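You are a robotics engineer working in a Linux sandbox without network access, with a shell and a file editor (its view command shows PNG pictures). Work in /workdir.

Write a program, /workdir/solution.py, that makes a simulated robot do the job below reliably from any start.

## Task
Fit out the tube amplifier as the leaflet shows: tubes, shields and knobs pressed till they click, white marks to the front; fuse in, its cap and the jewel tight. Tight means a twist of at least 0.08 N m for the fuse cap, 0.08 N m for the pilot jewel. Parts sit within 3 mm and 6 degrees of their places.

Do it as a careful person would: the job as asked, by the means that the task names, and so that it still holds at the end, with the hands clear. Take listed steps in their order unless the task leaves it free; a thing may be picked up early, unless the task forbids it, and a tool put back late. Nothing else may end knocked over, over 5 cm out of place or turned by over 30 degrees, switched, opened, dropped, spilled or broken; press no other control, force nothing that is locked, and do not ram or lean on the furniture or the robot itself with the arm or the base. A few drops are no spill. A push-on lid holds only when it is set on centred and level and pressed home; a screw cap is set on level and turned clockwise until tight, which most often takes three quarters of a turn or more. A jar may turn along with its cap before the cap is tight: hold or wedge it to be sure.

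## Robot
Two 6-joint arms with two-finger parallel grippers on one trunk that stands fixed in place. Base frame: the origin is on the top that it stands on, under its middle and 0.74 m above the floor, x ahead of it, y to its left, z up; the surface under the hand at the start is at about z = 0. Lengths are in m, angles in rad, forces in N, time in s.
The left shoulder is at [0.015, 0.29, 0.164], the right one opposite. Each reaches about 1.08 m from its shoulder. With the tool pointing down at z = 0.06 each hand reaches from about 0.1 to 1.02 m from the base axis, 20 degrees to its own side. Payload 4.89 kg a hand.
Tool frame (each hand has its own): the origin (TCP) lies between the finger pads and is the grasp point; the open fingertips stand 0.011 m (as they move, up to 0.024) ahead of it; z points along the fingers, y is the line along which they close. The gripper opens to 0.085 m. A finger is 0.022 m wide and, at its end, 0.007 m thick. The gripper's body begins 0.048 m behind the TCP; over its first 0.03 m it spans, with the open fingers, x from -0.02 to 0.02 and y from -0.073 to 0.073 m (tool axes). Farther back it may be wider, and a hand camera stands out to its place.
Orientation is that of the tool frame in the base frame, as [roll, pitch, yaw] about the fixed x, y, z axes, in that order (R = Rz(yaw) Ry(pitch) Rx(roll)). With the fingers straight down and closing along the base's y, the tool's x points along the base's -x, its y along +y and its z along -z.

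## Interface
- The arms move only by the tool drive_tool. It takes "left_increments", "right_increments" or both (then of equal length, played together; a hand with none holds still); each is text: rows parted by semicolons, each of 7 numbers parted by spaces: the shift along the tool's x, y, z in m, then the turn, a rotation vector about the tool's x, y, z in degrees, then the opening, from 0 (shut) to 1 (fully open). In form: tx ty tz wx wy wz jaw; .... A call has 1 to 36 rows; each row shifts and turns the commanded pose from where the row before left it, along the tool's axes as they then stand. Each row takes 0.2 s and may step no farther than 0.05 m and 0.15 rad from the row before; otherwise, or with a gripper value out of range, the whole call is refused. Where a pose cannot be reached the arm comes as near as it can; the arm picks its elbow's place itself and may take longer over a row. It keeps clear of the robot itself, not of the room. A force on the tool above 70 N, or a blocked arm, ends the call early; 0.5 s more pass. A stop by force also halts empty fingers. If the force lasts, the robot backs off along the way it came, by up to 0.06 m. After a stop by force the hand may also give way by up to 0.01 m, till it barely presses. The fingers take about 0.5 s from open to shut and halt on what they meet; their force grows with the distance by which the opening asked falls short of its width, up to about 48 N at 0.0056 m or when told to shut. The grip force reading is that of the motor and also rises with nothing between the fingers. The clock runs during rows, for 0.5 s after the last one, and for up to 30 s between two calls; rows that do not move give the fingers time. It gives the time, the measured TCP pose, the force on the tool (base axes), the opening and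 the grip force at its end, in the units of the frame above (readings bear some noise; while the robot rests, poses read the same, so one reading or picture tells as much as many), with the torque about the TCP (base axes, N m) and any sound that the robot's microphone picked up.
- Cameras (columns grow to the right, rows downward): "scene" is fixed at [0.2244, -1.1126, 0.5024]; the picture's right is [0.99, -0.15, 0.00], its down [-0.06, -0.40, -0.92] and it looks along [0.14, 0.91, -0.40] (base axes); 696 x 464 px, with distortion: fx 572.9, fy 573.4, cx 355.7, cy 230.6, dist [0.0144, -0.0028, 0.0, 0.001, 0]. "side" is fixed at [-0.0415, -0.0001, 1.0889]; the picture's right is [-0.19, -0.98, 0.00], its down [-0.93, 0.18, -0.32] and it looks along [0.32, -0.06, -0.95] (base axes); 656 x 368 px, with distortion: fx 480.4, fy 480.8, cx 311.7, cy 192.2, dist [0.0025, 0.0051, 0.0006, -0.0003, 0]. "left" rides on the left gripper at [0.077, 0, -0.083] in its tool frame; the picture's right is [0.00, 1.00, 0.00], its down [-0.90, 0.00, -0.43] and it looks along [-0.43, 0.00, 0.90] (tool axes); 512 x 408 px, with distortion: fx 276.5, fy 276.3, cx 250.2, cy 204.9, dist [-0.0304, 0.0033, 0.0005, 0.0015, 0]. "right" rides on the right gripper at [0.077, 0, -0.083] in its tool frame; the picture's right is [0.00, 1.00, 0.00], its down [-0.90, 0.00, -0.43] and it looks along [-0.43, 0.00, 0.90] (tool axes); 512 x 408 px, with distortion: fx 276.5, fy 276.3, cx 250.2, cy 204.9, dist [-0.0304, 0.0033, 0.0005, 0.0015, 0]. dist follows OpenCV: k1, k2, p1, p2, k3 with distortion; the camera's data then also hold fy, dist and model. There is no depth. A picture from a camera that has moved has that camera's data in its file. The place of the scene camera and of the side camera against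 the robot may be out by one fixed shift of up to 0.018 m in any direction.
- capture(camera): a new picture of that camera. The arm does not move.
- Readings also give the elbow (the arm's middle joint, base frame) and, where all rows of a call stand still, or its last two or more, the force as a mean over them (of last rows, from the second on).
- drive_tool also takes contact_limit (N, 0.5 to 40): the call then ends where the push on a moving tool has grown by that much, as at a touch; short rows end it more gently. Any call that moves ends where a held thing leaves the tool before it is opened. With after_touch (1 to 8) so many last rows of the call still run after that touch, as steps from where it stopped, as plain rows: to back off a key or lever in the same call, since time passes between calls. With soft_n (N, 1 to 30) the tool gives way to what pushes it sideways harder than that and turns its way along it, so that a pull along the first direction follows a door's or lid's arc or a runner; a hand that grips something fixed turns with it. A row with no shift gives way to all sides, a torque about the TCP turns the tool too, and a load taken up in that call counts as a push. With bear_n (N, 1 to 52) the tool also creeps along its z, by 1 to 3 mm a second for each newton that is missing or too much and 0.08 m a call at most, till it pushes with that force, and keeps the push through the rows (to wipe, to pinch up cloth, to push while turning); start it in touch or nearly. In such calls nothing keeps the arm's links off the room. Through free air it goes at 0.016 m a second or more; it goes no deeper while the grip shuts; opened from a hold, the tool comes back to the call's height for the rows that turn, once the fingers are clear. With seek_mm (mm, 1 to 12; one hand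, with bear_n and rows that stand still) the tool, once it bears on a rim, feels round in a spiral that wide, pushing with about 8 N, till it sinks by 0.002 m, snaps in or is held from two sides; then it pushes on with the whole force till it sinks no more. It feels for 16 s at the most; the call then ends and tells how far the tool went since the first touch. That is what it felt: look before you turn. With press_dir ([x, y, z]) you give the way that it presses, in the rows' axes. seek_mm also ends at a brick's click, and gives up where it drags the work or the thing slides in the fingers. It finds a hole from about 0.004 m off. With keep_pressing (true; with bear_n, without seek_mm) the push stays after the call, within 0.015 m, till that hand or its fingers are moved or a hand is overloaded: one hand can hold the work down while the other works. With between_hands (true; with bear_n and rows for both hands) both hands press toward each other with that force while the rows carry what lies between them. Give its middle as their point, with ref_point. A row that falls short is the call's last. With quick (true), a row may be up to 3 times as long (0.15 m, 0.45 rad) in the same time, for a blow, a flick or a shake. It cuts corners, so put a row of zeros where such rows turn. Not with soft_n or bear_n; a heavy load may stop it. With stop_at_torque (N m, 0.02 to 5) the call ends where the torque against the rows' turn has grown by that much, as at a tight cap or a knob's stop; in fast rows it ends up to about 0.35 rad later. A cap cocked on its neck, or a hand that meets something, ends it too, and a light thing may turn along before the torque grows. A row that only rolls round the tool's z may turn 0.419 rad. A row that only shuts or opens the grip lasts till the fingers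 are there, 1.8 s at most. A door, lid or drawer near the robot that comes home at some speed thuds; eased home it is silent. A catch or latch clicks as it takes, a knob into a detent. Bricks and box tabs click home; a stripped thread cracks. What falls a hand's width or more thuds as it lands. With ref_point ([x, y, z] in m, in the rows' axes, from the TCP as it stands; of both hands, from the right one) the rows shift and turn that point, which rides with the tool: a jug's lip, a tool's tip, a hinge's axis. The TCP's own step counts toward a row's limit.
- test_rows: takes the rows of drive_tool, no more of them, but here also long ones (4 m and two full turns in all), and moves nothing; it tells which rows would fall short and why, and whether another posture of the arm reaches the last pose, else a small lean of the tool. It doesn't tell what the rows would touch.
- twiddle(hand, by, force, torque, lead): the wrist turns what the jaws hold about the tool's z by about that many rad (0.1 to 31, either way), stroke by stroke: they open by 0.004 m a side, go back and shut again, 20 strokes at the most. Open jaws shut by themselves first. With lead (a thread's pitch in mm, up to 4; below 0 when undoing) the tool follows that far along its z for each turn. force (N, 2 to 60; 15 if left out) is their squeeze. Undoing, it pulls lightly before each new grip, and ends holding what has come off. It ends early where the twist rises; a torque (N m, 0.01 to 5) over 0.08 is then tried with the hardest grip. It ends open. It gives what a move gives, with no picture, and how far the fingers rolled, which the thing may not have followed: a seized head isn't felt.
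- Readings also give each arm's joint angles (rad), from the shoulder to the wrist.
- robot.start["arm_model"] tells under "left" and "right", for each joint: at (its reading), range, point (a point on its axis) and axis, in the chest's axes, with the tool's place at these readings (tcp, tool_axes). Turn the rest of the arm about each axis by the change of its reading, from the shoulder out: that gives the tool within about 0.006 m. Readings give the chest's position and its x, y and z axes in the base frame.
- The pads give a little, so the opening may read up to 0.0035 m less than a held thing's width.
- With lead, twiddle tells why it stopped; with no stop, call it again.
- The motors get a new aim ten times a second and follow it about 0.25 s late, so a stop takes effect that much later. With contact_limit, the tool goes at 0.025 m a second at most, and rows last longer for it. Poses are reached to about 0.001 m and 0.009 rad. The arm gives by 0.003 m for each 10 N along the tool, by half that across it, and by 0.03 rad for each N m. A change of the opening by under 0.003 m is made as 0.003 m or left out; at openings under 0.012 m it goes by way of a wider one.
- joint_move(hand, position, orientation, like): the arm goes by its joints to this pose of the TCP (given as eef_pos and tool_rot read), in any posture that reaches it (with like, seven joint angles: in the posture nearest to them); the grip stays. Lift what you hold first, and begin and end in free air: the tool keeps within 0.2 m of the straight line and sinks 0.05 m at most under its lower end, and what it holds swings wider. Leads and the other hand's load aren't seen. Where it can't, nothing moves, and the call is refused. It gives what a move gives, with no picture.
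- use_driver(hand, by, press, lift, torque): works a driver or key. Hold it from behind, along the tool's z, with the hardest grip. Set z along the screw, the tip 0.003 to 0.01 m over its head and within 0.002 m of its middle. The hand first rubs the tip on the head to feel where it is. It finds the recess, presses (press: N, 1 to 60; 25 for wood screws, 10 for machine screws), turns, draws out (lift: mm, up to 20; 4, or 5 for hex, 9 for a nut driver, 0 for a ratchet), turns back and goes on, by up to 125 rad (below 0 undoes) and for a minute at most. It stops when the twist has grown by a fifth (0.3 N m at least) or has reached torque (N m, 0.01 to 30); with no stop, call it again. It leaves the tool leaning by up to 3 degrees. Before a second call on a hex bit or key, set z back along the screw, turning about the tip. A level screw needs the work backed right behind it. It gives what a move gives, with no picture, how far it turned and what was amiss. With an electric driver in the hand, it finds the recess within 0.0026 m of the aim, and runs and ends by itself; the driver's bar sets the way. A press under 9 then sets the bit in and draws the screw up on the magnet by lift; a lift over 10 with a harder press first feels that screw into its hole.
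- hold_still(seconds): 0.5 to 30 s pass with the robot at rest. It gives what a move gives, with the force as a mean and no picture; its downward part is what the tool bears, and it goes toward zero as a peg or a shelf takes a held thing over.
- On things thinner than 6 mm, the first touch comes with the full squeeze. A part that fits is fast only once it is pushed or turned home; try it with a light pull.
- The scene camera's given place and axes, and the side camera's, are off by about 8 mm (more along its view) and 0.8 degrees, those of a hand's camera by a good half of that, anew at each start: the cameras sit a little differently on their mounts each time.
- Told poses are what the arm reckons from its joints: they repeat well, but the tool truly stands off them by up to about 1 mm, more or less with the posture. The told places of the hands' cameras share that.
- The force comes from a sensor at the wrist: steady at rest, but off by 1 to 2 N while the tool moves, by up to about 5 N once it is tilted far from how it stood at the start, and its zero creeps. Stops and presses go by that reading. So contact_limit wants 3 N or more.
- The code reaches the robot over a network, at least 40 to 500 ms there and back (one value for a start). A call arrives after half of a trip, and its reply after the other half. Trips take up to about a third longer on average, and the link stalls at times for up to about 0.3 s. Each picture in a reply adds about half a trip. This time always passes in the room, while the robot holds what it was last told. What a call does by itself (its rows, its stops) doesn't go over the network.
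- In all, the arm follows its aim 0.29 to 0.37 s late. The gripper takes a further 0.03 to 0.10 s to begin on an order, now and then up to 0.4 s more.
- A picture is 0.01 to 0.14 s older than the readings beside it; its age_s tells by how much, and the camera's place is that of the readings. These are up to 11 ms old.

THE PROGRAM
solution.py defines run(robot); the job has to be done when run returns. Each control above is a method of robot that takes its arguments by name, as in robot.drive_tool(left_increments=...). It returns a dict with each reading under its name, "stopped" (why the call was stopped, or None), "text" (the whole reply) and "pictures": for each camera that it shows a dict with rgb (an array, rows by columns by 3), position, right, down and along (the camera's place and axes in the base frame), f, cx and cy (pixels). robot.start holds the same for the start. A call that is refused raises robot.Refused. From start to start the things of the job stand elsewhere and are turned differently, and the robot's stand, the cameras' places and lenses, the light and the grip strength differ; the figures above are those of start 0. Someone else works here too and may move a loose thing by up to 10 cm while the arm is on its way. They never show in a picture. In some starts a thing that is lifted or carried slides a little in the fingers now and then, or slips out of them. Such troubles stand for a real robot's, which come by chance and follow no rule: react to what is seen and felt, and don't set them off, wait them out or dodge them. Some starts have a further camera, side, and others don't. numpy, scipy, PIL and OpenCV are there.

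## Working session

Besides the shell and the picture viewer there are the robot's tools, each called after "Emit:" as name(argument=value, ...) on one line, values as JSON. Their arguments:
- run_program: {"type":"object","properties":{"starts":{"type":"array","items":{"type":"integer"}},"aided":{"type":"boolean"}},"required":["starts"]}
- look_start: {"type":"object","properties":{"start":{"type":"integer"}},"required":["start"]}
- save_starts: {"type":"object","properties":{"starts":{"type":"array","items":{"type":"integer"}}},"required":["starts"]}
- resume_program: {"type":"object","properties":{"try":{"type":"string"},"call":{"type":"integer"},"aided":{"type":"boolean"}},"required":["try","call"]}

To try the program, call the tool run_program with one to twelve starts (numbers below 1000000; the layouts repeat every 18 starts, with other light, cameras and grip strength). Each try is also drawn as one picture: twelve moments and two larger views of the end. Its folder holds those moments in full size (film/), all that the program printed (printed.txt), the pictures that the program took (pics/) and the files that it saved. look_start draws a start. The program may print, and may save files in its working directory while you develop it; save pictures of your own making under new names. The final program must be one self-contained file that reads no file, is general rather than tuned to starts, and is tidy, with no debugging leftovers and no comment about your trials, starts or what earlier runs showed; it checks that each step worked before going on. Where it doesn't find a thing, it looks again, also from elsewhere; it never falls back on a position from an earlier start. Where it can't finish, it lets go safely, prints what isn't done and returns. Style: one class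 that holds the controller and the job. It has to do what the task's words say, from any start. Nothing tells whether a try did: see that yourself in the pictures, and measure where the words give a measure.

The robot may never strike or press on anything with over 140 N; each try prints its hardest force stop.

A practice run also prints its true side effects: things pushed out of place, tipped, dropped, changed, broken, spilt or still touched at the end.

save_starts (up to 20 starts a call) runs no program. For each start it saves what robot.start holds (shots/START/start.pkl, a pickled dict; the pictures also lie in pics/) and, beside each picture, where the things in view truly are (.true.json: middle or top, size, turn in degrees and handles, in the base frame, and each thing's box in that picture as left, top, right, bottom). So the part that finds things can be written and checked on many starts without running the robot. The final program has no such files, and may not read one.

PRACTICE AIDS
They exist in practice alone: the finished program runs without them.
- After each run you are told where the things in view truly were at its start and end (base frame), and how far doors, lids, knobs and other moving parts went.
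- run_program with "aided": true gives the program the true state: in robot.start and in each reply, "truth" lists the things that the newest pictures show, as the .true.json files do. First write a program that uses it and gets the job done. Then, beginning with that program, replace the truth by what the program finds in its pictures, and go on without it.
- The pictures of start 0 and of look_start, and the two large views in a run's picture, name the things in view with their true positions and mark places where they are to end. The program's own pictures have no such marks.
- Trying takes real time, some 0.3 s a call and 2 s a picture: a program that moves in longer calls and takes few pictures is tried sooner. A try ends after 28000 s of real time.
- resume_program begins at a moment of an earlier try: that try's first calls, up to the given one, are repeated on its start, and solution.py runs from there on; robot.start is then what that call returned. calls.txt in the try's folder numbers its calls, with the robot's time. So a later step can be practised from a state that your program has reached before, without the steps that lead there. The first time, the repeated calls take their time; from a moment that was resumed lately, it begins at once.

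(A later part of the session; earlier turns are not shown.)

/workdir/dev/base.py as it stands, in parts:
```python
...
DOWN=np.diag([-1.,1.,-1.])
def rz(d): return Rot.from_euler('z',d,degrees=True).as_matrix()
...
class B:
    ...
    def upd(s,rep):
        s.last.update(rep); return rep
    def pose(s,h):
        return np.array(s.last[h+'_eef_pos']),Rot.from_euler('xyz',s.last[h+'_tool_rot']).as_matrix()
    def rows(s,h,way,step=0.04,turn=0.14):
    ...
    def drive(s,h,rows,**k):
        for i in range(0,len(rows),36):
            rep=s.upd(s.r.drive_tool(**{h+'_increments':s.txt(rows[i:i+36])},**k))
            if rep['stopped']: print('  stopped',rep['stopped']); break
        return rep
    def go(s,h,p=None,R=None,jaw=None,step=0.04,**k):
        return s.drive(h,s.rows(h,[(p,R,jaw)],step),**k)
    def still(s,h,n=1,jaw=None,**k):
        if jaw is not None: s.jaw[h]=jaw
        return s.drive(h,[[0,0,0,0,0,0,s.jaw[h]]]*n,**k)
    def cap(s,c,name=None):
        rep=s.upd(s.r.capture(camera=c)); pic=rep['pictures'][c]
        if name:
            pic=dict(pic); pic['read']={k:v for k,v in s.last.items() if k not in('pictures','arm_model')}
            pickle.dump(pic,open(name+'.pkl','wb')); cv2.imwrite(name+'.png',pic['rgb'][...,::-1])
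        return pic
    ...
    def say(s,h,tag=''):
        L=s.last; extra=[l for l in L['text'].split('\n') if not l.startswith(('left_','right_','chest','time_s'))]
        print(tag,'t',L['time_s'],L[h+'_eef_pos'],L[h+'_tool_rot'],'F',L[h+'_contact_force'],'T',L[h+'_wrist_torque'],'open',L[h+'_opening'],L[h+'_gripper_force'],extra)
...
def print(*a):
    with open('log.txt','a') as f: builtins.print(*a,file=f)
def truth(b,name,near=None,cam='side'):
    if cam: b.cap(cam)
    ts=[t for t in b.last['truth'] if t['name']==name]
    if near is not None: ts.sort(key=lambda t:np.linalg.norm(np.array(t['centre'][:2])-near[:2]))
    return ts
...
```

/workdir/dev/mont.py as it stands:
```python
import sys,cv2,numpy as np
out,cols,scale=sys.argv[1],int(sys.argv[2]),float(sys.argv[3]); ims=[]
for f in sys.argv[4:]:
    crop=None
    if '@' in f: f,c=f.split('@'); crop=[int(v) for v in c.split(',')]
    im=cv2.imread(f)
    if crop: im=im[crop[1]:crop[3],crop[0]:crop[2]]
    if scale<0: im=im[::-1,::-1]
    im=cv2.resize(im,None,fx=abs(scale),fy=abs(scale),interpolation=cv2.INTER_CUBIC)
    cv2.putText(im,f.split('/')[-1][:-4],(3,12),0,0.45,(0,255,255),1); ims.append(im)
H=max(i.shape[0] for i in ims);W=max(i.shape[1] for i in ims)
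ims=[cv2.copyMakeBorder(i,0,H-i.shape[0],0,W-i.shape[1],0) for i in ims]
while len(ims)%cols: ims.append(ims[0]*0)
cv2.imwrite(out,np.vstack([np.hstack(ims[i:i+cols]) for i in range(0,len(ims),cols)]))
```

```bash
cd /workdir && cat $(ls -d runs/* | tail -1)/log.txt | cut -c1-420
```

```text
{'name': 'rectifier tube', 'centre': [0.26, 0.305, 0.052], 'size': [0.033, 0.033, 0.076], 'yaw': -40.0, 'tilt': 0, 'foot_top_z': [0.015, 0.09]}
 err ([0.0, 0.4, 0.8], [0.2, -0.12, -0.18])
 err ([-0.6, -0.9, -0.5], [0.2, -0.12, -0.18])
 err ([-0.2, 0.3, -0.5], [-0.34, -0.06, 0.28])
grip t 17.9 [0.2598, 0.3052, 0.0756] [-3.137, -0.004, -2.264] F [-0.1, 0.0, 0.5] T [0.0, 0.02, -0.01] open 0.0288 49.8 ["left joints allow a turn about the tool's z of: [3.84, -2.269]"]
lift t 19.3 [0.2608, 0.305, 0.1043] [3.138, 0.002, -2.264] F [-0.2, 0.3, -0.8] T [-0.04, -0.03, -0.02] open 0.0288 49.9 ["left joints allow a turn about the tool's z of: [3.84, -2.269]"]
 err ([0.0, 0.0, -0.2], [-0.09, -0.23, 0.21])
 err ([-0.2, 0.1, 0.1], [-0.09, -0.23, 0.21])
  stopped stopped in row 4 (left hand): the force on the tool changed by as much as was asked; the commanded pose now lies on the row's line, as far along as the tool got
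touch t 28.8 [0.3661, 0.0578, 0.1419] [-3.14, -0.003, 3.138] F [-0.3, -0.3, 0.5] T [0.03, -0.05, 0.0] open 0.0288 49.9 ["left joints allow a turn about the tool's z of: [3.491, -2.443]", "stopped in row 4 (left hand): the force on the tool changed by as much as was asked; the commanded pose now lies on the row's line, as far along as the tool got"]
bear20 t 31.2 [0.3661, 0.056, 0.1289] [-3.136, -0.004, 3.138] F [-6.3, -5.2, 16.3] T [-0.25, 0.19, -0.01] open 0.0288 49.8 ["left joints allow a turn about the tool's z of: [3.491, -2.443]", 'heard: snap']
bear35 t 33.7 [0.3661, 0.0559, 0.1289] [-3.136, -0.004, 3.138] F [-9.9, -0.7, 36.2] T [0.13, 0.17, 0.02] open 0.0288 49.4 ["left joints allow a turn about the tool's z of: [3.491, -2.443]"]
open t 35.4 [0.3661, 0.056, 0.1288] [-3.136, -0.002, 3.138] F [0.2, 0.3, 0.5] T [-0.04, 0.03, 0.01] open 0.041 0.0 ["left joints allow a turn about the tool's z of: [3.491, -2.443]"]
[{'name': 'rectifier tube', 'centre': [0.366, 0.056, 0.105], 'size': [0.033, 0.033, 0.076], 'yaw': -91.0, 'tilt': 0, 'foot_top_z': [0.067, 0.143]}]
{'name': 'power tube', 'centre': [0.325, 0.305, 0.06], 'size': [0.033, 0.033, 0.092], 'yaw': -65.0, 'tilt': 0, 'foot_top_z': [0.015, 0.106]}
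 err ([0.2, -0.2, -0.3], [0.09, 0.29, -0.1])
 err ([0.3, -0.2, -0.1], [-0.07, -0.35, -0.1])
 err ([0.1, -0.2, -0.2], [0.03, 0.14, 0.42])
grip t 47.0 [0.3245, 0.3052, 0.0903] [3.14, -0.002, -2.698] F [0.4, -0.5, 0.1] T [0.04, -0.01, 0.0] open 0.0299 50.3 ["left joints allow a turn about the tool's z of: [3.316, -2.618]"]
lift t 48.5 [0.3255, 0.3047, 0.1197] [3.14, -0.001, -2.707] F [-0.1, 0.3, -0.9] T [-0.03, -0.02, -0.02] open 0.0299 50.1 ["left joints allow a turn about the tool's z of: [3.316, -2.618]"]
 err ([0.2, 0.4, 0.9], [-0.09, -0.23, -0.32])
 err ([0.1, -0.4, -0.3], [-0.03, 0.29, 0.21])
  stopped stopped in row 8 (left hand): the force on the tool changed by as much as was asked; the commanded pose now lies on the row's line, as far along as the tool got
touch t 58.9 [0.3665, -0.0002, 0.1443] [-3.141, -0.005, -3.138] F [-0.1, -0.3, 1.0] T [0.02, -0.04, 0.0] open 0.0299 49.8 ["left joints allow a turn about the tool's z of: [3.665, -2.269]", "stopped in row 8 (left hand): the force on the tool changed by as much as was asked; the commanded pose now lies on the row's line, as far along as the tool got"]
bear10 t 61.4 [0.3668, -0.0005, 0.1442] [-3.141, -0.005, -3.138] F [-1.3, 0.9, 8.2] T [0.07, 0.04, 0.0] open 0.0299 50.0 ["left joints allow a turn about the tool's z of: [3.665, -2.269]"]
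bear25 t 63.8 [0.3662, -0.0003, 0.1432] [-3.141, -0.005, -3.138] F [-4.3, 4.0, 22.9] T [0.15, 0.18, 0.01] open 0.0299 50.4 ["left joints allow a turn about the tool's z of: [3.665, -2.269]", 'heard: snap']
open t 65.5 [0.3662, -0.0002, 0.1431] [-3.141, -0.005, -3.138] F [0.2, 0.0, 0.4] T [0.01, 0.03, 0.0] open 0.041 0.1 ["left joints allow a turn about the tool's z of: [3.665, -2.269]"]
[{'name': 'power tube', 'centre': [0.366, 0.0, 0.113], 'size': [0.033, 0.033, 0.092], 'yaw': -90.0, 'tilt': 0, 'foot_top_z': [0.067, 0.159]}]
{'name': 'preamp tube', 'centre': [0.26, 0.235, 0.04], 'size': [0.021, 0.021, 0.056], 'yaw': -90.0, 'tilt': 0, 'foot_top_z': [0.012, 0.068]}
 err ([0.7, 0.0, 0.7], [0.21, -0.12, -0.26])
 err ([0.8, 0.4, -0.7], [-0.32, -0.12, 0.21])
 err ([-0.6, -0.8, 0.3], [0.21, 0.29, -0.32])
grip t 76.7 [0.2594, 0.2342, 0.0624] [3.14, -0.003, 3.138] F [-0.3, 0.1, 0.5] T [-0.02, -0.01, 0.0] open 0.0209 50.2 ["left joints allow a turn about the tool's z of: [3.142, -2.793]"]
lift t 78.1 [0.2596, 0.2356, 0.0922] [3.14, -0.002, -3.137] F [0.3, -0.2, -0.9] T [0.04, 0.06, -0.01] open 0.0209 49.8 ["left joints allow a turn about the tool's z of: [3.142, -2.793]"]
 err ([-0.2, 0.6, 0.4], [-0.03, -0.06, 0.32])
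 err ([-0.3, -0.5, -0.5], [0.09, 0.52, -0.32])
  stopped stopped in row 6 (left hand): the force on the tool changed by as much as was asked; the commanded pose now lies on the row's line, as far along as the tool got
touch t 87.5 [0.3081, 0.0572, 0.1292] [-3.14, -0.007, 3.138] F [-0.7, -2.1, 1.3] T [-0.04, 0.02, 0.0] open 0.0209 49.5 ["left joints allow a turn about the tool's z of: [3.665, -2.269]", "stopped in row 6 (left hand): the force on the tool changed by as much as was asked; the commanded pose now lies on the row's line, as far along as the tool got"]
bear10 t 90.0 [0.3078, 0.0565, 0.1199] [-3.138, -0.009, 3.136] F [-1.8, -3.7, 9.2] T [-0.07, 0.07, 0.0] open 0.0209 49.6 ["left joints allow a turn about the tool's z of: [3.665, -2.269]"]
bear25 t 92.5 [0.3075, 0.0559, 0.1191] [3.142, -0.007, 3.136] F [-5.7, -3.7, 24.7] T [0.07, 0.09, -0.01] open 0.0209 49.7 ["left joints allow a turn about the tool's z of: [3.665, -2.269]", 'heard: snap']
open t 94.5 [0.3074, 0.0558, 0.1191] [3.14, -0.007, 3.136] F [-0.2, 0.0, 0.2] T [0.01, -0.03, 0.0] open 0.0292 0.1 ["left joints allow a turn about the tool's z of: [3.665, -2.269]"]
[{'name': 'preamp tube', 'centre': [0.308, 0.056, 0.096], 'size': [0.021, 0.021, 0.056], 'yaw': -90.0, 'tilt': 0, 'foot_top_z': [0.068, 0.124]}]
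{'name': 'glass fuse', 'centre': [0.195, 0.235, 0.028], 'size': [0.006, 0.006, 0.032], 'yaw': -90.0, 'tilt': 0, 'foot_top_z': [0.012, 0.044]}
 err ([0.8, -0.6, 0.0], [0.21, -0.0, -0.15])
 err ([-0.3, -0.2, 0.1], [-0.32, 0.11, 0.21])
 err ([0.6, 0.1, 0.2], [0.21, 0.0, 0.21])
grip t 105.6 [0.1948, 0.2354, 0.0612] [3.138, 0.0, -3.138] F [-0.1, -0.2, 0.0] T [0.01, -0.01, 0.0] open 0.0065 47.9 ["left joints allow a turn about the tool's z of: [0.0, -2.618]"]
lift t 107.0 [0.1953, 0.2354, 0.091] [3.14, 0.003, 3.136] F [-0.1, -0.1, -0.4] T [0.02, -0.01, -0.01] open 0.0065 47.8 ["left joints allow a turn about the tool's z of: [3.316, -2.618]"]
 err ([0.0, 0.3, -0.0], [-0.09, 0.0, -0.32])
 err ([-0.2, -0.8, -0.0], [-0.09, -0.11, -0.32])
  stopped stopped in row 9 (left hand): the force on the tool changed by as much as was asked; the commanded pose now lies on the row's line, as far along as the tool got
touch t 117.0 [0.302, 0.1315, 0.1233] [3.135, 0.003, -3.138] F [0.3, 0.1, 0.7] T [0.04, 0.03, 0.01] open 0.0065 48.4 ["left joints allow a turn about the tool's z of: [3.491, -2.443]", "stopped in row 9 (left hand): the force on the tool changed by as much as was asked; the commanded pose now lies on the row's line, as far along as the tool got"]
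open t 118.3 [0.3019, 0.1315, 0.1232] [3.135, 0.003, -3.138] F [0.3, -0.1, 0.3] T [0.02, 0.04, 0.01] open 0.0158 0.0 ["left joints allow a turn about the tool's z of: [3.491, -2.443]"]
[{'name': 'glass fuse', 'centre': [0.302, 0.131, 0.09], 'size': [0.006, 0.006, 0.032], 'yaw': -90.0, 'tilt': 0, 'foot_top_z': [0.074, 0.106]}]
{'name': 'tube shield', 'centre': [0.293, -0.225, 0.04], 'size': [0.03, 0.03, 0.055], 'yaw': -90.0, 'tilt': 0, 'foot_top_z': [0.012, 0.067]}
 err ([-0.1, -0.3, 0.6], [0.0, 0.09, -0.01])
 err ([0.2, 0.6, -0.3], [-0.0, -0.02, -0.01])
 err ([-0.1, -0.2, -0.5], [0.0, 0.09, -0.13])
grip t 135.9 [0.2928, -0.2252, 0.0687] [3.142, 0.0, -1.571] F [-0.2, 0.1, 0.1] T [-0.01, -0.04, -0.01] open 0.0295 50.1 ["right joints allow a turn about the tool's z of: [4.363, -1.571]"]
lift t 137.4 [0.2929, -0.2252, 0.0979] [3.14, 0.0, -1.571] F [0.0, 0.0, -0.6] T [0.01, -0.01, -0.02] open 0.0295 48.9 ["right joints allow a turn about the tool's z of: [4.363, -1.571]"]
 err ([-0.5, 0.2, 0.1], [0.03, -0.11, 0.21])
 err ([0.4, -0.3, 0.6], [0.03, -0.11, 0.21])
  stopped stopped in row 24 (right hand): the force on the tool changed by as much as was asked; the commanded pose now lies on the row's line, as far along as the tool got
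touch t 151.0 [0.3081, 0.0573, 0.1298] [-3.14, 0.0, 3.136] F [-0.5, -0.3, 0.7] T [0.03, -0.05, 0.01] open 0.0299 49.5 ["right joints allow a turn about the tool's z of: [2.094, -3.84]", "stopped in row 24 (right hand): the force on the tool changed by as much as was asked; the commanded pose now lies on the row's line, as far along as the tool got"]
bear10 t 153.5 [0.3081, 0.0573, 0.1298] [-3.141, 0.002, 3.138] F [-2.3, -1.9, 9.5] T [0.03, -0.03, 0.01] open 0.0299 50.1 ["right joints allow a turn about the tool's z of: [2.094, -3.84]"]
bear25 t 156.0 [0.3081, 0.0573, 0.1297] [-3.141, 0.002, 3.138] F [-4.5, -4.9, 24.8] T [-0.2, 0.04, -0.03] open 0.0299 50.6 ["right joints allow a turn about the tool's z of: [2.094, -3.84]"]
open t 157.8 [0.3081, 0.0573, 0.1297] [-3.14, 0.0, 3.136] F [0.1, -0.2, -0.1] T [0.02, 0.0, 0.0] open 0.0385 0.0 ["right joints allow a turn about the tool's z of: [2.094, -3.84]"]
[{'name': 'tube shield', 'centre': [0.309, 0.057, 0.102], 'size': [0.03, 0.03, 0.055], 'yaw': 180.0, 'tilt': 0, 'foot_top_z': [0.074, 0.129]}]
{'name': 'fuse cap', 'centre': [0.367, -0.3, 0.025], 'size': [0.021, 0.021, 0.025], 'yaw': -90.0, 'tilt': 0, 'foot_top_z': [0.012, 0.037]}
 err ([0.1, 0.0, -0.5], [0.21, 0.11, -0.26])
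 err ([0.0, -0.2, 0.7], [0.09, -0.4, 0.21])
 err ([0.3, -0.1, -0.1], [-0.43, 0.12, -0.32])
grip t 169.9 [0.3672, -0.2999, 0.0438] [-3.136, -0.004, 3.137] F [0.1, 0.2, 0.5] T [-0.01, -0.02, 0.0] open 0.0209 49.6 ["right joints allow a turn about the tool's z of: [2.967, -2.967]"]
lift t 171.6 [0.3669, -0.2999, 0.0738] [3.138, -0.002, -3.138] F [0.0, 0.2, -0.8] T [-0.03, -0.02, -0.03] open 0.0209 49.5 ["right joints allow a turn about the tool's z of: [2.967, -2.967]"]
 err ([-0.1, 0.4, 0.5], [-0.09, 0.23, 0.21])
 err ([1.0, 0.3, -0.2], [-0.09, 0.23, 0.21])
  stopped stopped in row 9 (right hand): the force on the tool changed by as much as was asked; the commanded pose now lies on the row's line, as far along as the tool got
touch t 182.4 [0.3017, 0.1322, 0.12] [-3.138, 0.002, 3.136] F [0.4, 0.5, 0.7] T [0.03, 0.05, 0.01] open 0.0209 49.7 ["right joints allow a turn about the tool's z of: [2.094, -3.84]", "stopped in row 9 (right hand): the force on the tool changed by as much as was asked; the commanded pose now lies on the row's line, as far along as the tool got"]
twiddle t 231.0 [0.3018, 0.1324, 0.1177] [-3.14, 0.003, -2.585] F [0.0, 0.0, -0.7] T [0.0, -0.01, -0.01] open 0.0317 0.1 ['fingers rolled: 12.008', 'strokes: 6']
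open t 232.7 [0.3017, 0.1324, 0.1177] [-3.14, 0.003, -2.585] F [0.2, 0.0, -0.4] T [0.01, 0.02, 0.0] open 0.0288 0.1 ["right joints allow a turn about the tool's z of: [2.618, -3.316]"]
[{'name': 'fuse cap', 'centre': [0.302, 0.132, 0.099], 'size': [0.021, 0.021, 0.025], 'yaw': -60.0, 'tilt': 0, 'foot_top_z': [0.087, 0.112]}]
{'name': 'pilot jewel', 'centre': [0.329, -0.348, 0.023], 'size': [0.022, 0.021, 0.022], 'yaw': -111.0, 'tilt': 0, 'foot_top_z': [0.012, 0.035]}
 err ([0.1, 0.2, 0.0], [-0.09, -0.11, -0.09])
 err ([0.2, 0.2, 0.3], [-0.09, -0.11, -0.09])
 err ([0.1, -0.9, 0.2], [0.02, 0.29, 0.26])
grip t 245.6 [0.3292, -0.3488, 0.0392] [-3.142, -0.005, -3.137] F [-0.3, 0.1, 0.3] T [-0.02, -0.06, 0.0] open 0.0212 49.0 ["right joints allow a turn about the tool's z of: [3.316, -2.793]"]
lift t 247.0 [0.3289, -0.3476, 0.0687] [-3.141, -0.002, 3.14] F [-0.3, -0.2, -1.0] T [0.03, -0.05, -0.02] open 0.0212 50.3 ["right joints allow a turn about the tool's z of: [3.142, -2.793]"]
 err ([0.0, -0.1, -0.8], [-0.21, 0.11, -0.21])
 err ([0.0, -0.3, 0.6], [-0.21, 0.11, -0.09])
  stopped stopped in row 8 (right hand): the force on the tool changed by as much as was asked; the commanded pose now lies on the row's line, as far along as the tool got
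touch t 256.9 [0.3017, -0.1315, 0.0993] [-3.141, -0.002, 3.138] F [0.2, 0.1, 0.8] T [0.03, 0.01, -0.01] open 0.0212 49.8 ["right joints allow a turn about the tool's z of: [2.443, -3.491]", "stopped in row 8 (right hand): the force on the tool changed by as much as was asked; the commanded pose now lies on the row's line, as far along as the tool got"]
twiddle t 354.7 [0.3073, -0.1246, 0.1159] [-3.126, 0.002, -0.901] F [0.0, 0.4, -0.1] T [-0.05, -0.01, -0.02] open 0.0 40.3 ['fingers rolled: 3.875', 'strokes: 6', 'stopped: the grip shut on nothing']
open t 355.9 [0.3072, -0.1247, 0.1164] [-3.126, 0.002, -0.901] F [-1.0, -0.7, 1.7] T [-0.03, -0.04, -0.02] open 0.0292 0.1 ["right joints allow a turn about the tool's z of: [4.712, -1.222]"]
[{'name': 'pilot jewel', 'centre': [0.322, -0.121, 0.083], 'size': [0.022, 0.021, 0.022], 'yaw': -4.0, 'tilt': 0, 'foot_top_z': [0.071, 0.094]}]
{'name': 'amplifier knob', 'centre': [0.32, -0.296, 0.022], 'size': [0.028, 0.028, 0.019], 'yaw': -139.0, 'tilt': 0, 'foot_top_z': [0.012, 0.031]}
 err ([-0.2, -0.8, -0.3], [-0.12, 0.32, 0.09])
 err ([-0.5, 0.7, -0.2], [-0.16, -0.26, 0.09])
 err ([0.7, -0.2, -0.2], [0.32, -0.37, -0.37])
grip t 370.5 [0.3207, -0.2966, 0.0407] [3.138, -0.007, 2.279] F [-0.3, 0.2, -0.4] T [-0.02, -0.06, -0.01] open 0.0209 49.6 ["right joints allow a turn about the tool's z of: [2.094, -3.84]"]
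lift t 372.2 [0.3197, -0.2953, 0.0714] [3.14, 0.005, 2.288] F [0.0, 0.2, -0.9] T [-0.01, 0.0, -0.02] open 0.0209 49.6 ["right joints allow a turn about the tool's z of: [2.094, -3.84]"]
 err ([0.3, 0.2, 0.3], [0.02, 0.29, -0.21])
 err ([0.1, 0.1, -0.4], [-0.03, 0.29, 0.32])
  stopped stopped in row 4 (right hand): the force on the tool changed by as much as was asked; the commanded pose now lies on the row's line, as far along as the tool got
touch t 381.9 [0.2501, 0.0315, 0.1085] [-3.141, -0.005, -3.136] F [-0.2, 0.3, 0.0] T [-0.02, -0.04, 0.0] open 0.0209 49.7 ["right joints allow a turn about the tool's z of: [2.094, -3.84]", "stopped in row 4 (right hand): the force on the tool changed by as much as was asked; the commanded pose now lies on the row's line, as far along as the tool got"]
bear10 t 384.3 [0.25, 0.0314, 0.1084] [3.138, 0.0, -3.137] F [-2.6, -2.7, 10.6] T [-0.02, -0.08, -0.01] open 0.0209 50.2 ["right joints allow a turn about the tool's z of: [2.094, -3.84]"]
bear25 t 386.8 [0.249, 0.0311, 0.106] [3.133, 0.0, -3.135] F [-7.6, -5.0, 26.4] T [-0.01, -0.06, 0.0] open 0.0209 49.8 ["right joints allow a turn about the tool's z of: [2.094, -3.84]"]
open t 388.9 [0.2488, 0.031, 0.1059] [3.133, 0.0, -3.135] F [-0.1, 0.1, -0.3] T [-0.03, -0.04, -0.01] open 0.0277 0.1 ["right joints allow a turn about the tool's z of: [2.094, -3.84]"]
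[{'name': 'amplifier knob', 'centre': [0.247, 0.028, 0.081], 'size': [0.028, 0.028, 0.019], 'yaw': -88.0, 'tilt': 37, 'foot_top_z': [0.063, 0.1]}]
```

```bash
cd /workdir/runs/005_start7 && python3 /workdir/dev/mont.py /workdir/pics/m.png 6 -1.2 $(for i in 0 2 3 4 5 6; do echo hover$i.png@126,40,376,340; done) $(for i in 4 5 6 7; do echo done$i.png@126,0,376,300; done) held7.png@126,40,376,340 pre7.png@126,40,376,340; head -5 calls.txt
```

```text
1 3.3 s drive_tool
2 6.7 s drive_tool
3 9.2 s drive_tool
4 9.5 s capture
5 11.8 s drive_tool
```

View /workdir/pics/m.png

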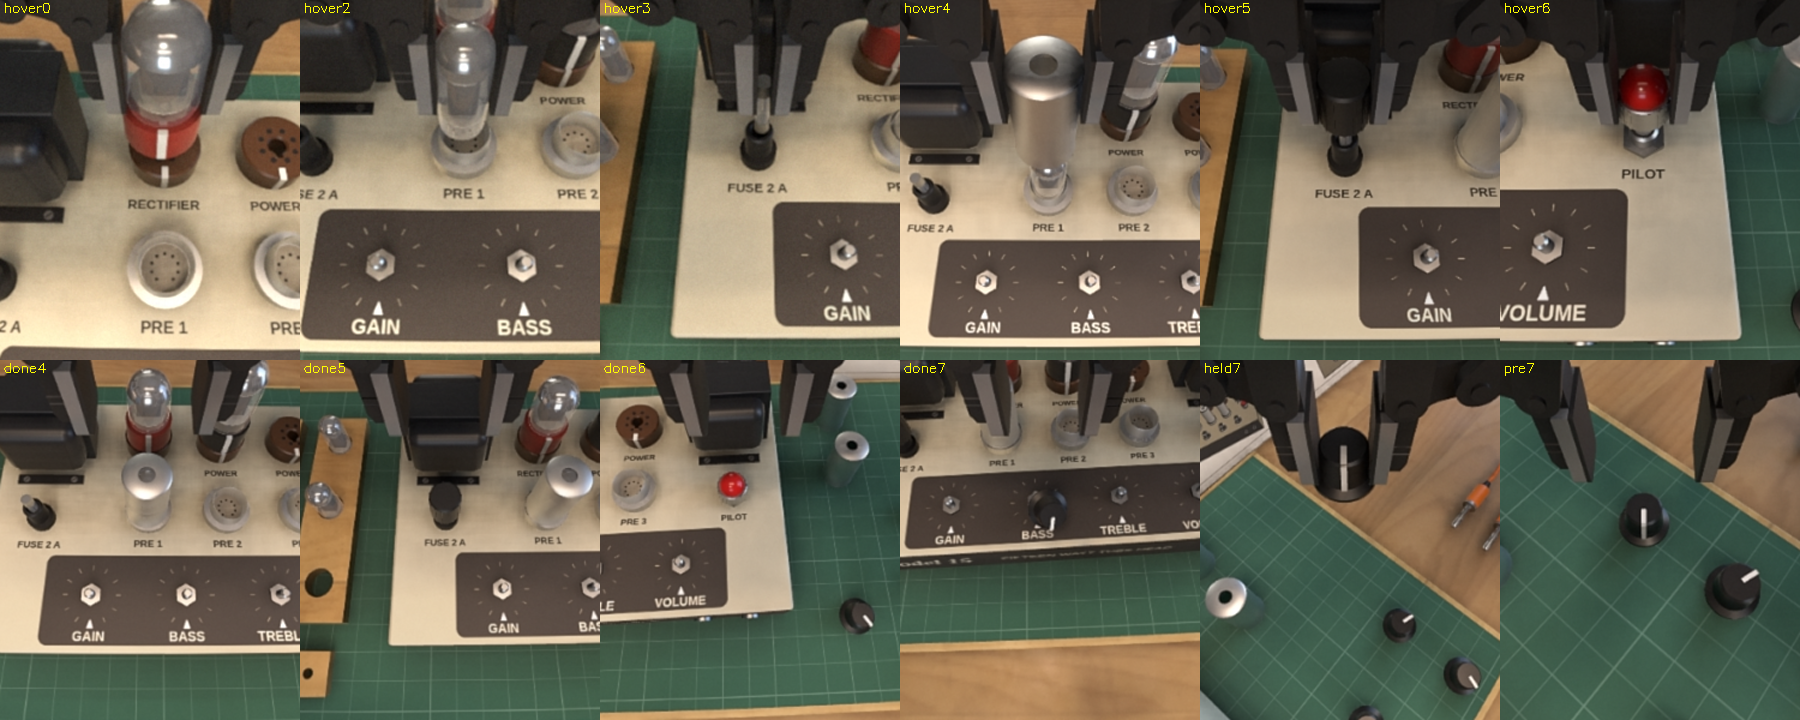

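```bash
cd /workdir && grep -n -E "^[0-9]+ (15[0-9]|18[0-9]|25[0-9])\." runs/005_start7/calls.txt; sed -i "s/not l.startswith(('left_','right_','chest','time_s'))/not l.startswith(('left_','right_','chest','time_s','left joints','right joints'))/; s/extra=\[l for/extra=[l[:150] for/" dev/base.py; sed -i "s/print('  stopped',rep\['stopped'\]); break/break/" dev/base.py
cat > dev/e4.py <<'E'
def run(robot):
    b=B(robot); h='right'; b.jaw[h]=0
    o=np.array([0.26,0.305,0]); A=o+[0.05,-0.305,0]
    for f in (35,45):
        b.still(h,8,bear_n=f); b.say(h,f'bear{f}')
        if 'snap' in b.last['text']: break
    b.still(h,1,0.038/0.085); p,R=b.pose(h); b.go(h,[p[0],p[1],0.22],DOWN); print(truth(b,'tube shield',p,h)[:1])
    def pick(c,zg,w):
        b.drive(h,b.rows(h,[([c[0],c[1],0.22],DOWN,(w+0.02)/0.085),([c[0],c[1],zg+0.03],DOWN,None)]))
        b.go(h,[c[0],c[1],zg],DOWN,step=0.01); b.still(h,1,0); b.say(h,'grip'); b.go(h,[c[0],c[1],0.23],DOWN)
    for name,c,zg,s,zh in(('fuse cap',o+[0.107,-0.605,0],0.044,A+[-0.008,0.132,0],0.142),('pilot jewel',o+[0.069,-0.653,0],0.039,A+[-0.008,-0.132,0],0.115)):
        pick(c,zg,0.021); a=35
        b.drive(h,b.rows(h,[([s[0],s[1],0.23],rz(a)@DOWN,None),([s[0],s[1],zh+0.02],rz(a)@DOWN,None)]))
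        b.go(h,[s[0],s[1],zh],rz(a)@DOWN,step=0.01)
        b.go(h,[s[0],s[1],zh-0.04],rz(a)@DOWN,step=0.003,contact_limit=4); b.say(h,'touch')
        for k in range(14):
            b.drive(h,[[0,0,0,0,0,2*a/10,0]]*10+[[0]*7]*3,bear_n=6,stop_at_torque=0.15); b.say(h,f'turn{k}'); st=b.last['stopped']
            if st: b.upd(robot.hold_still(seconds=0.5)); b.say(h,' hold')
            b.still(h,1,0.029/0.085); b.say(h,' open')
            t=truth(b,name,s,h)[0]; print('   ',t['centre'],t['yaw'],t['tilt'],t['foot_top_z'])
            p,R=b.pose(h)
            if st and b.n>=2: break
            if st: b.n+=1
            b.go(h,p,rz(a)@DOWN); b.still(h,1,0)
        b.n=0
        b.go(h,[s[0],s[1],0.22],None); b.go(h,None,DOWN); b.cap(h,name[:4])
E
cat dev/base.py dev/e4.py > solution.py
```

```text
101:101 151.0 s drive_tool
102:102 153.5 s drive_tool
103:103 156.0 s drive_tool
104:104 157.8 s drive_tool
105:105 159.2 s drive_tool
106:106 159.5 s capture
122:122 182.4 s drive_tool
138:138 251.2 s drive_tool
139:139 253.0 s drive_tool
140:140 254.1 s drive_tool
141:141 254.3 s capture
142:142 256.9 s drive_tool
```

Emit:
resume_program(try="005_start7", call=103, aided=true)

```text
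start 7: the program ran to its end; ended at 341 s after 107 calls; force stops 0; side effects: none; picture: runs/006_start7/film.png
truly, at the start (base frame, m): rectifier tube middle [0.26, 0.305, 0.052], turned -40.0 degrees; power tube middle [0.39, 0.305, 0.06], turned -150.0 degrees; power tube middle [0.325, 0.305, 0.06], turned -65.0 degrees; preamp tube middle [0.39, 0.235, 0.04], turned -90.0 degrees; tube shield middle [0.425, -0.225, 0.04], turned -90.0 degrees; preamp tube middle [0.325, 0.235, 0.04], turned -90.0 degrees; tube shield middle [0.359, -0.225, 0.04], turned -90.0 degrees; preamp tube middle [0.26, 0.235, 0.04], turned -90.0 degrees; tube shield middle [0.293, -0.225, 0.04], turned -90.0 degrees; fuse cap middle [0.367, -0.3, 0.025], turned -90.0 degrees; pilot jewel middle [0.329, -0.348, 0.023], turned -111.0 degrees; amplifier knob middle [0.225, -0.225, 0.022], turned -55.0 degrees; amplifier knob middle [0.31, -0.3, 0.022], turned -140.0 degrees; amplifier knob middle [0.249, -0.3, 0.022], turned -20.0 degrees; amplifier knob middle [0.188, -0.3, 0.022], turned -110.0 degrees; amplifier leaflet middle [0.592, -0.424, 0.133], turned -89.0 degrees
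truly, at the end (base frame, m): rectifier tube middle [0.367, 0.056, 0.105], turned -91.0 degrees; power tube middle [0.39, 0.305, 0.06], turned -150.0 degrees; power tube middle [0.367, 0.0, 0.113], turned -90.0 degrees; preamp tube middle [0.39, 0.235, 0.04], turned -90.0 degrees; tube shield middle [0.425, -0.225, 0.04], turned -90.0 degrees; preamp tube middle [0.325, 0.235, 0.04], turned -90.0 degrees; tube shield middle [0.359, -0.225, 0.04], turned -90.0 degrees; preamp tube middle [0.309, 0.056, 0.096], turned -90.0 degrees; tube shield middle [0.309, 0.057, 0.102], turned 180.0 degrees; fuse cap middle [0.303, 0.132, 0.099], turned 33.0 degrees; pilot jewel middle [0.303, -0.132, 0.083], turned 8.0 degrees; amplifier knob middle [0.225, -0.225, 0.022], turned -55.0 degrees; amplifier knob middle [0.31, -0.3, 0.022], turned -140.0 degrees; amplifier knob middle [0.249, -0.3, 0.022], turned -20.0 degrees; amplifier knob middle [0.188, -0.3, 0.022], turned -110.0 degrees; tube amplifier chassis middle [0.311, 0.0, 0.07], turned -90.0 degrees
```

```bash
cd /workdir && cat $(ls -d runs/* | tail -1)/log.txt | grep -v '^ open' | cut -c1-300
```

```text
bear35 t 158.4 [0.3088, 0.0573, 0.1226] [-3.141, 0.007, 3.136] F [-1.7, -7.2, 30.3] T [-0.14, 0.11, -0.03] open 0.0299 49.9 []
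bear45 t 160.9 [0.3095, 0.0579, 0.1004] [3.14, 0.009, 3.136] F [0.2, -4.6, 29.5] T [-0.13, -0.02, 0.0] open 0.0302 49.9 []
[{'name': 'tube shield', 'centre': [0.309, 0.057, 0.102], 'size': [0.03, 0.03, 0.055], 'yaw': 180.0, 'tilt': 0, 'foot_top_z': [0.074, 0.129]}]
grip t 171.2 [0.3665, -0.3, 0.0444] [-3.135, 0.0, -3.136] F [0.1, 0.1, 0.4] T [-0.04, -0.02, 0.0] open 0.0209 49.2 []
touch t 180.7 [0.3016, 0.1322, 0.121] [3.142, 0.002, -2.532] F [-0.3, 0.6, 0.7] T [-0.04, -0.06, 0.0] open 0.0209 49.6 ["stopped in row 10 (right hand): the force on the tool changed by as much as was asked; the commanded pose now lies on the row's line, as far along as "]
turn0 t 184.1 [0.3015, 0.1328, 0.1206] [3.141, -0.002, 2.534] F [-0.6, 1.9, 6.7] T [-0.08, 0.02, 0.02] open 0.0209 49.7 []
    [0.302, 0.132, 0.101] -125.0 0 [0.088, 0.113]
turn1 t 193.6 [0.3013, 0.1331, 0.1179] [-3.14, -0.004, 2.529] F [-3.9, 2.3, 6.7] T [0.03, -0.02, 0.01] open 0.0209 49.7 []
    [0.302, 0.132, 0.101] 165.0 0 [0.088, 0.113]
turn2 t 203.0 [0.3016, 0.1328, 0.1142] [3.14, 0.006, 2.533] F [-1.0, 2.5, 6.4] T [-0.04, 0.07, -0.02] open 0.0209 49.8 []
    [0.302, 0.132, 0.1] 95.0 0 [0.088, 0.113]
turn3 t 212.6 [0.3017, 0.1327, 0.1121] [3.138, 0.0, 2.534] F [-0.6, 2.6, 6.6] T [-0.12, -0.01, 0.01] open 0.0209 50.0 []
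    [0.302, 0.132, 0.1] 26.0 0 [0.088, 0.113]
turn4 t 222.1 [0.3013, 0.133, 0.1089] [3.142, 0.002, 2.529] F [-0.4, 2.6, 6.6] T [0.04, 0.0, -0.03] open 0.0205 49.9 []
    [0.302, 0.132, 0.1] -43.0 0 [0.088, 0.113]
turn5 t 231.5 [0.3016, 0.1328, 0.1064] [3.14, -0.003, 2.534] F [0.2, 1.7, 6.5] T [-0.02, -0.01, -0.01] open 0.0202 49.8 []
    [0.302, 0.132, 0.1] -110.0 0 [0.087, 0.112]
turn6 t 240.9 [0.3017, 0.1328, 0.1034] [3.14, -0.002, 2.531] F [-0.2, 1.1, 6.2] T [0.01, 0.01, -0.01] open 0.0202 50.0 []
    [0.302, 0.132, 0.1] 180.0 0 [0.087, 0.112]
turn7 t 250.3 [0.3014, 0.1333, 0.1005] [3.14, -0.002, 2.531] F [-3.6, 2.4, 6.1] T [-0.08, -0.06, 0.0] open 0.0202 49.8 []
    [0.303, 0.132, 0.099] 110.0 0 [0.087, 0.112]
turn8 t 259.7 [0.3011, 0.1335, 0.0977] [-3.14, -0.004, 2.537] F [-4.0, 0.4, 6.5] T [0.1, -0.01, 0.0] open 0.0202 49.7 []
    [0.303, 0.132, 0.099] 39.0 0 [0.087, 0.112]
turn9 t 267.0 [0.301, 0.1315, 0.095] [3.142, 0.0, -2.585] F [-0.2, -0.1, 0.4] T [0.03, -0.02, -0.08] open 0.0202 49.7 ['stopped in row 3 (right hand): the torque grew by the amount asked; the commanded pose is now the measured one']
 hold t 268.2 [0.301, 0.1315, 0.095] [3.141, 0.0, -2.583] F [0.1, -0.6, 0.2] T [0.13, -0.02, -0.03] open 0.0202 49.5 []
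    [0.303, 0.132, 0.099] 36.0 0 [0.087, 0.112]
turn10 t 273.4 [0.3004, 0.1313, 0.0948] [3.14, 0.003, -2.568] F [-0.1, 0.0, 0.2] T [0.03, 0.01, -0.12] open 0.0194 50.1 ['stopped in row 2 (right hand): the torque grew by the amount asked; the commanded pose is now the measured one']
 hold t 274.6 [0.3004, 0.1313, 0.0948] [3.14, 0.005, -2.564] F [0.3, -0.2, -0.1] T [0.0, -0.01, -0.03] open 0.0194 49.9 []
    [0.303, 0.132, 0.099] 35.0 0 [0.087, 0.112]
turn11 t 279.8 [0.3001, 0.1311, 0.0952] [3.14, 0.003, -2.567] F [-0.3, 0.5, -0.1] T [-0.04, -0.03, -0.12] open 0.0194 49.5 ['stopped in row 2 (right hand): the torque grew by the amount asked; the commanded pose is now the measured one']
 hold t 281.0 [0.3001, 0.1311, 0.0952] [3.14, 0.005, -2.566] F [0.2, 0.1, -0.2] T [-0.06, -0.05, -0.03] open 0.0194 49.7 []
    [0.303, 0.132, 0.099] 33.0 0 [0.087, 0.112]
grip t 293.8 [0.3289, -0.3471, 0.0387] [3.138, 0.005, 3.14] F [-0.4, 0.5, 0.2] T [-0.06, -0.07, -0.01] open 0.0212 49.7 []
touch t 301.9 [0.3022, -0.1317, 0.099] [3.14, 0.001, -2.527] F [0.2, 0.2, 1.1] T [0.0, -0.01, -0.02] open 0.0212 50.1 ["stopped in row 8 (right hand): the force on the tool changed by as much as was asked; the commanded pose now lies on the row's line, as far along as t"]
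turn0 t 305.0 [0.3022, -0.1312, 0.0987] [-3.14, 0.0, 2.543] F [0.8, 1.0, -0.2] T [-0.05, 0.08, -0.03] open 0.0209 49.6 ['stopped in row 12 (right hand): the torque grew by the amount asked; the commanded pose is now the measured one']
 hold t 306.3 [0.3022, -0.1312, 0.0987] [-3.14, 0.0, 2.543] F [0.7, 0.4, -0.2] T [-0.01, 0.01, -0.02] open 0.0209 49.6 []
    [0.302, -0.132, 0.083] -143.0 0 [0.072, 0.095]
turn1 t 315.3 [0.3019, -0.1309, 0.0985] [-3.139, -0.004, 2.538] F [-1.7, -1.2, 6.0] T [0.18, -0.11, 0.0] open 0.0209 49.1 []
    [0.303, -0.132, 0.083] 146.0 0 [0.072, 0.094]
turn2 t 324.3 [0.3016, -0.1308, 0.0952] [-3.138, 0.004, 2.562] F [-0.7, 0.6, 0.5] T [-0.01, -0.19, -0.01] open 0.0212 49.7 ['stopped in row 12 (right hand): the torque grew by the amount asked; the commanded pose is now the measured one']
 hold t 325.6 [0.3016, -0.1309, 0.0952] [3.142, 0.003, 2.561] F [-0.8, -0.2, -0.2] T [0.07, -0.23, -0.01] open 0.0212 50.3 []
    [0.303, -0.132, 0.083] 77.0 0 [0.072, 0.094]
turn3 t 334.2 [0.3019, -0.1308, 0.095] [-3.133, 0.007, 2.559] F [-0.9, 0.0, 0.1] T [0.01, -0.17, -0.02] open 0.0216 49.5 ['stopped in row 12 (right hand): the torque grew by the amount asked; the commanded pose is now the measured one']
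 hold t 335.5 [0.3019, -0.1308, 0.095] [-3.133, 0.005, 2.56] F [-0.6, -0.2, 1.3] T [-0.03, -0.04, 0.01] open 0.0212 49.9 []
    [0.303, -0.132, 0.083] 8.0 0 [0.071, 0.094]
```

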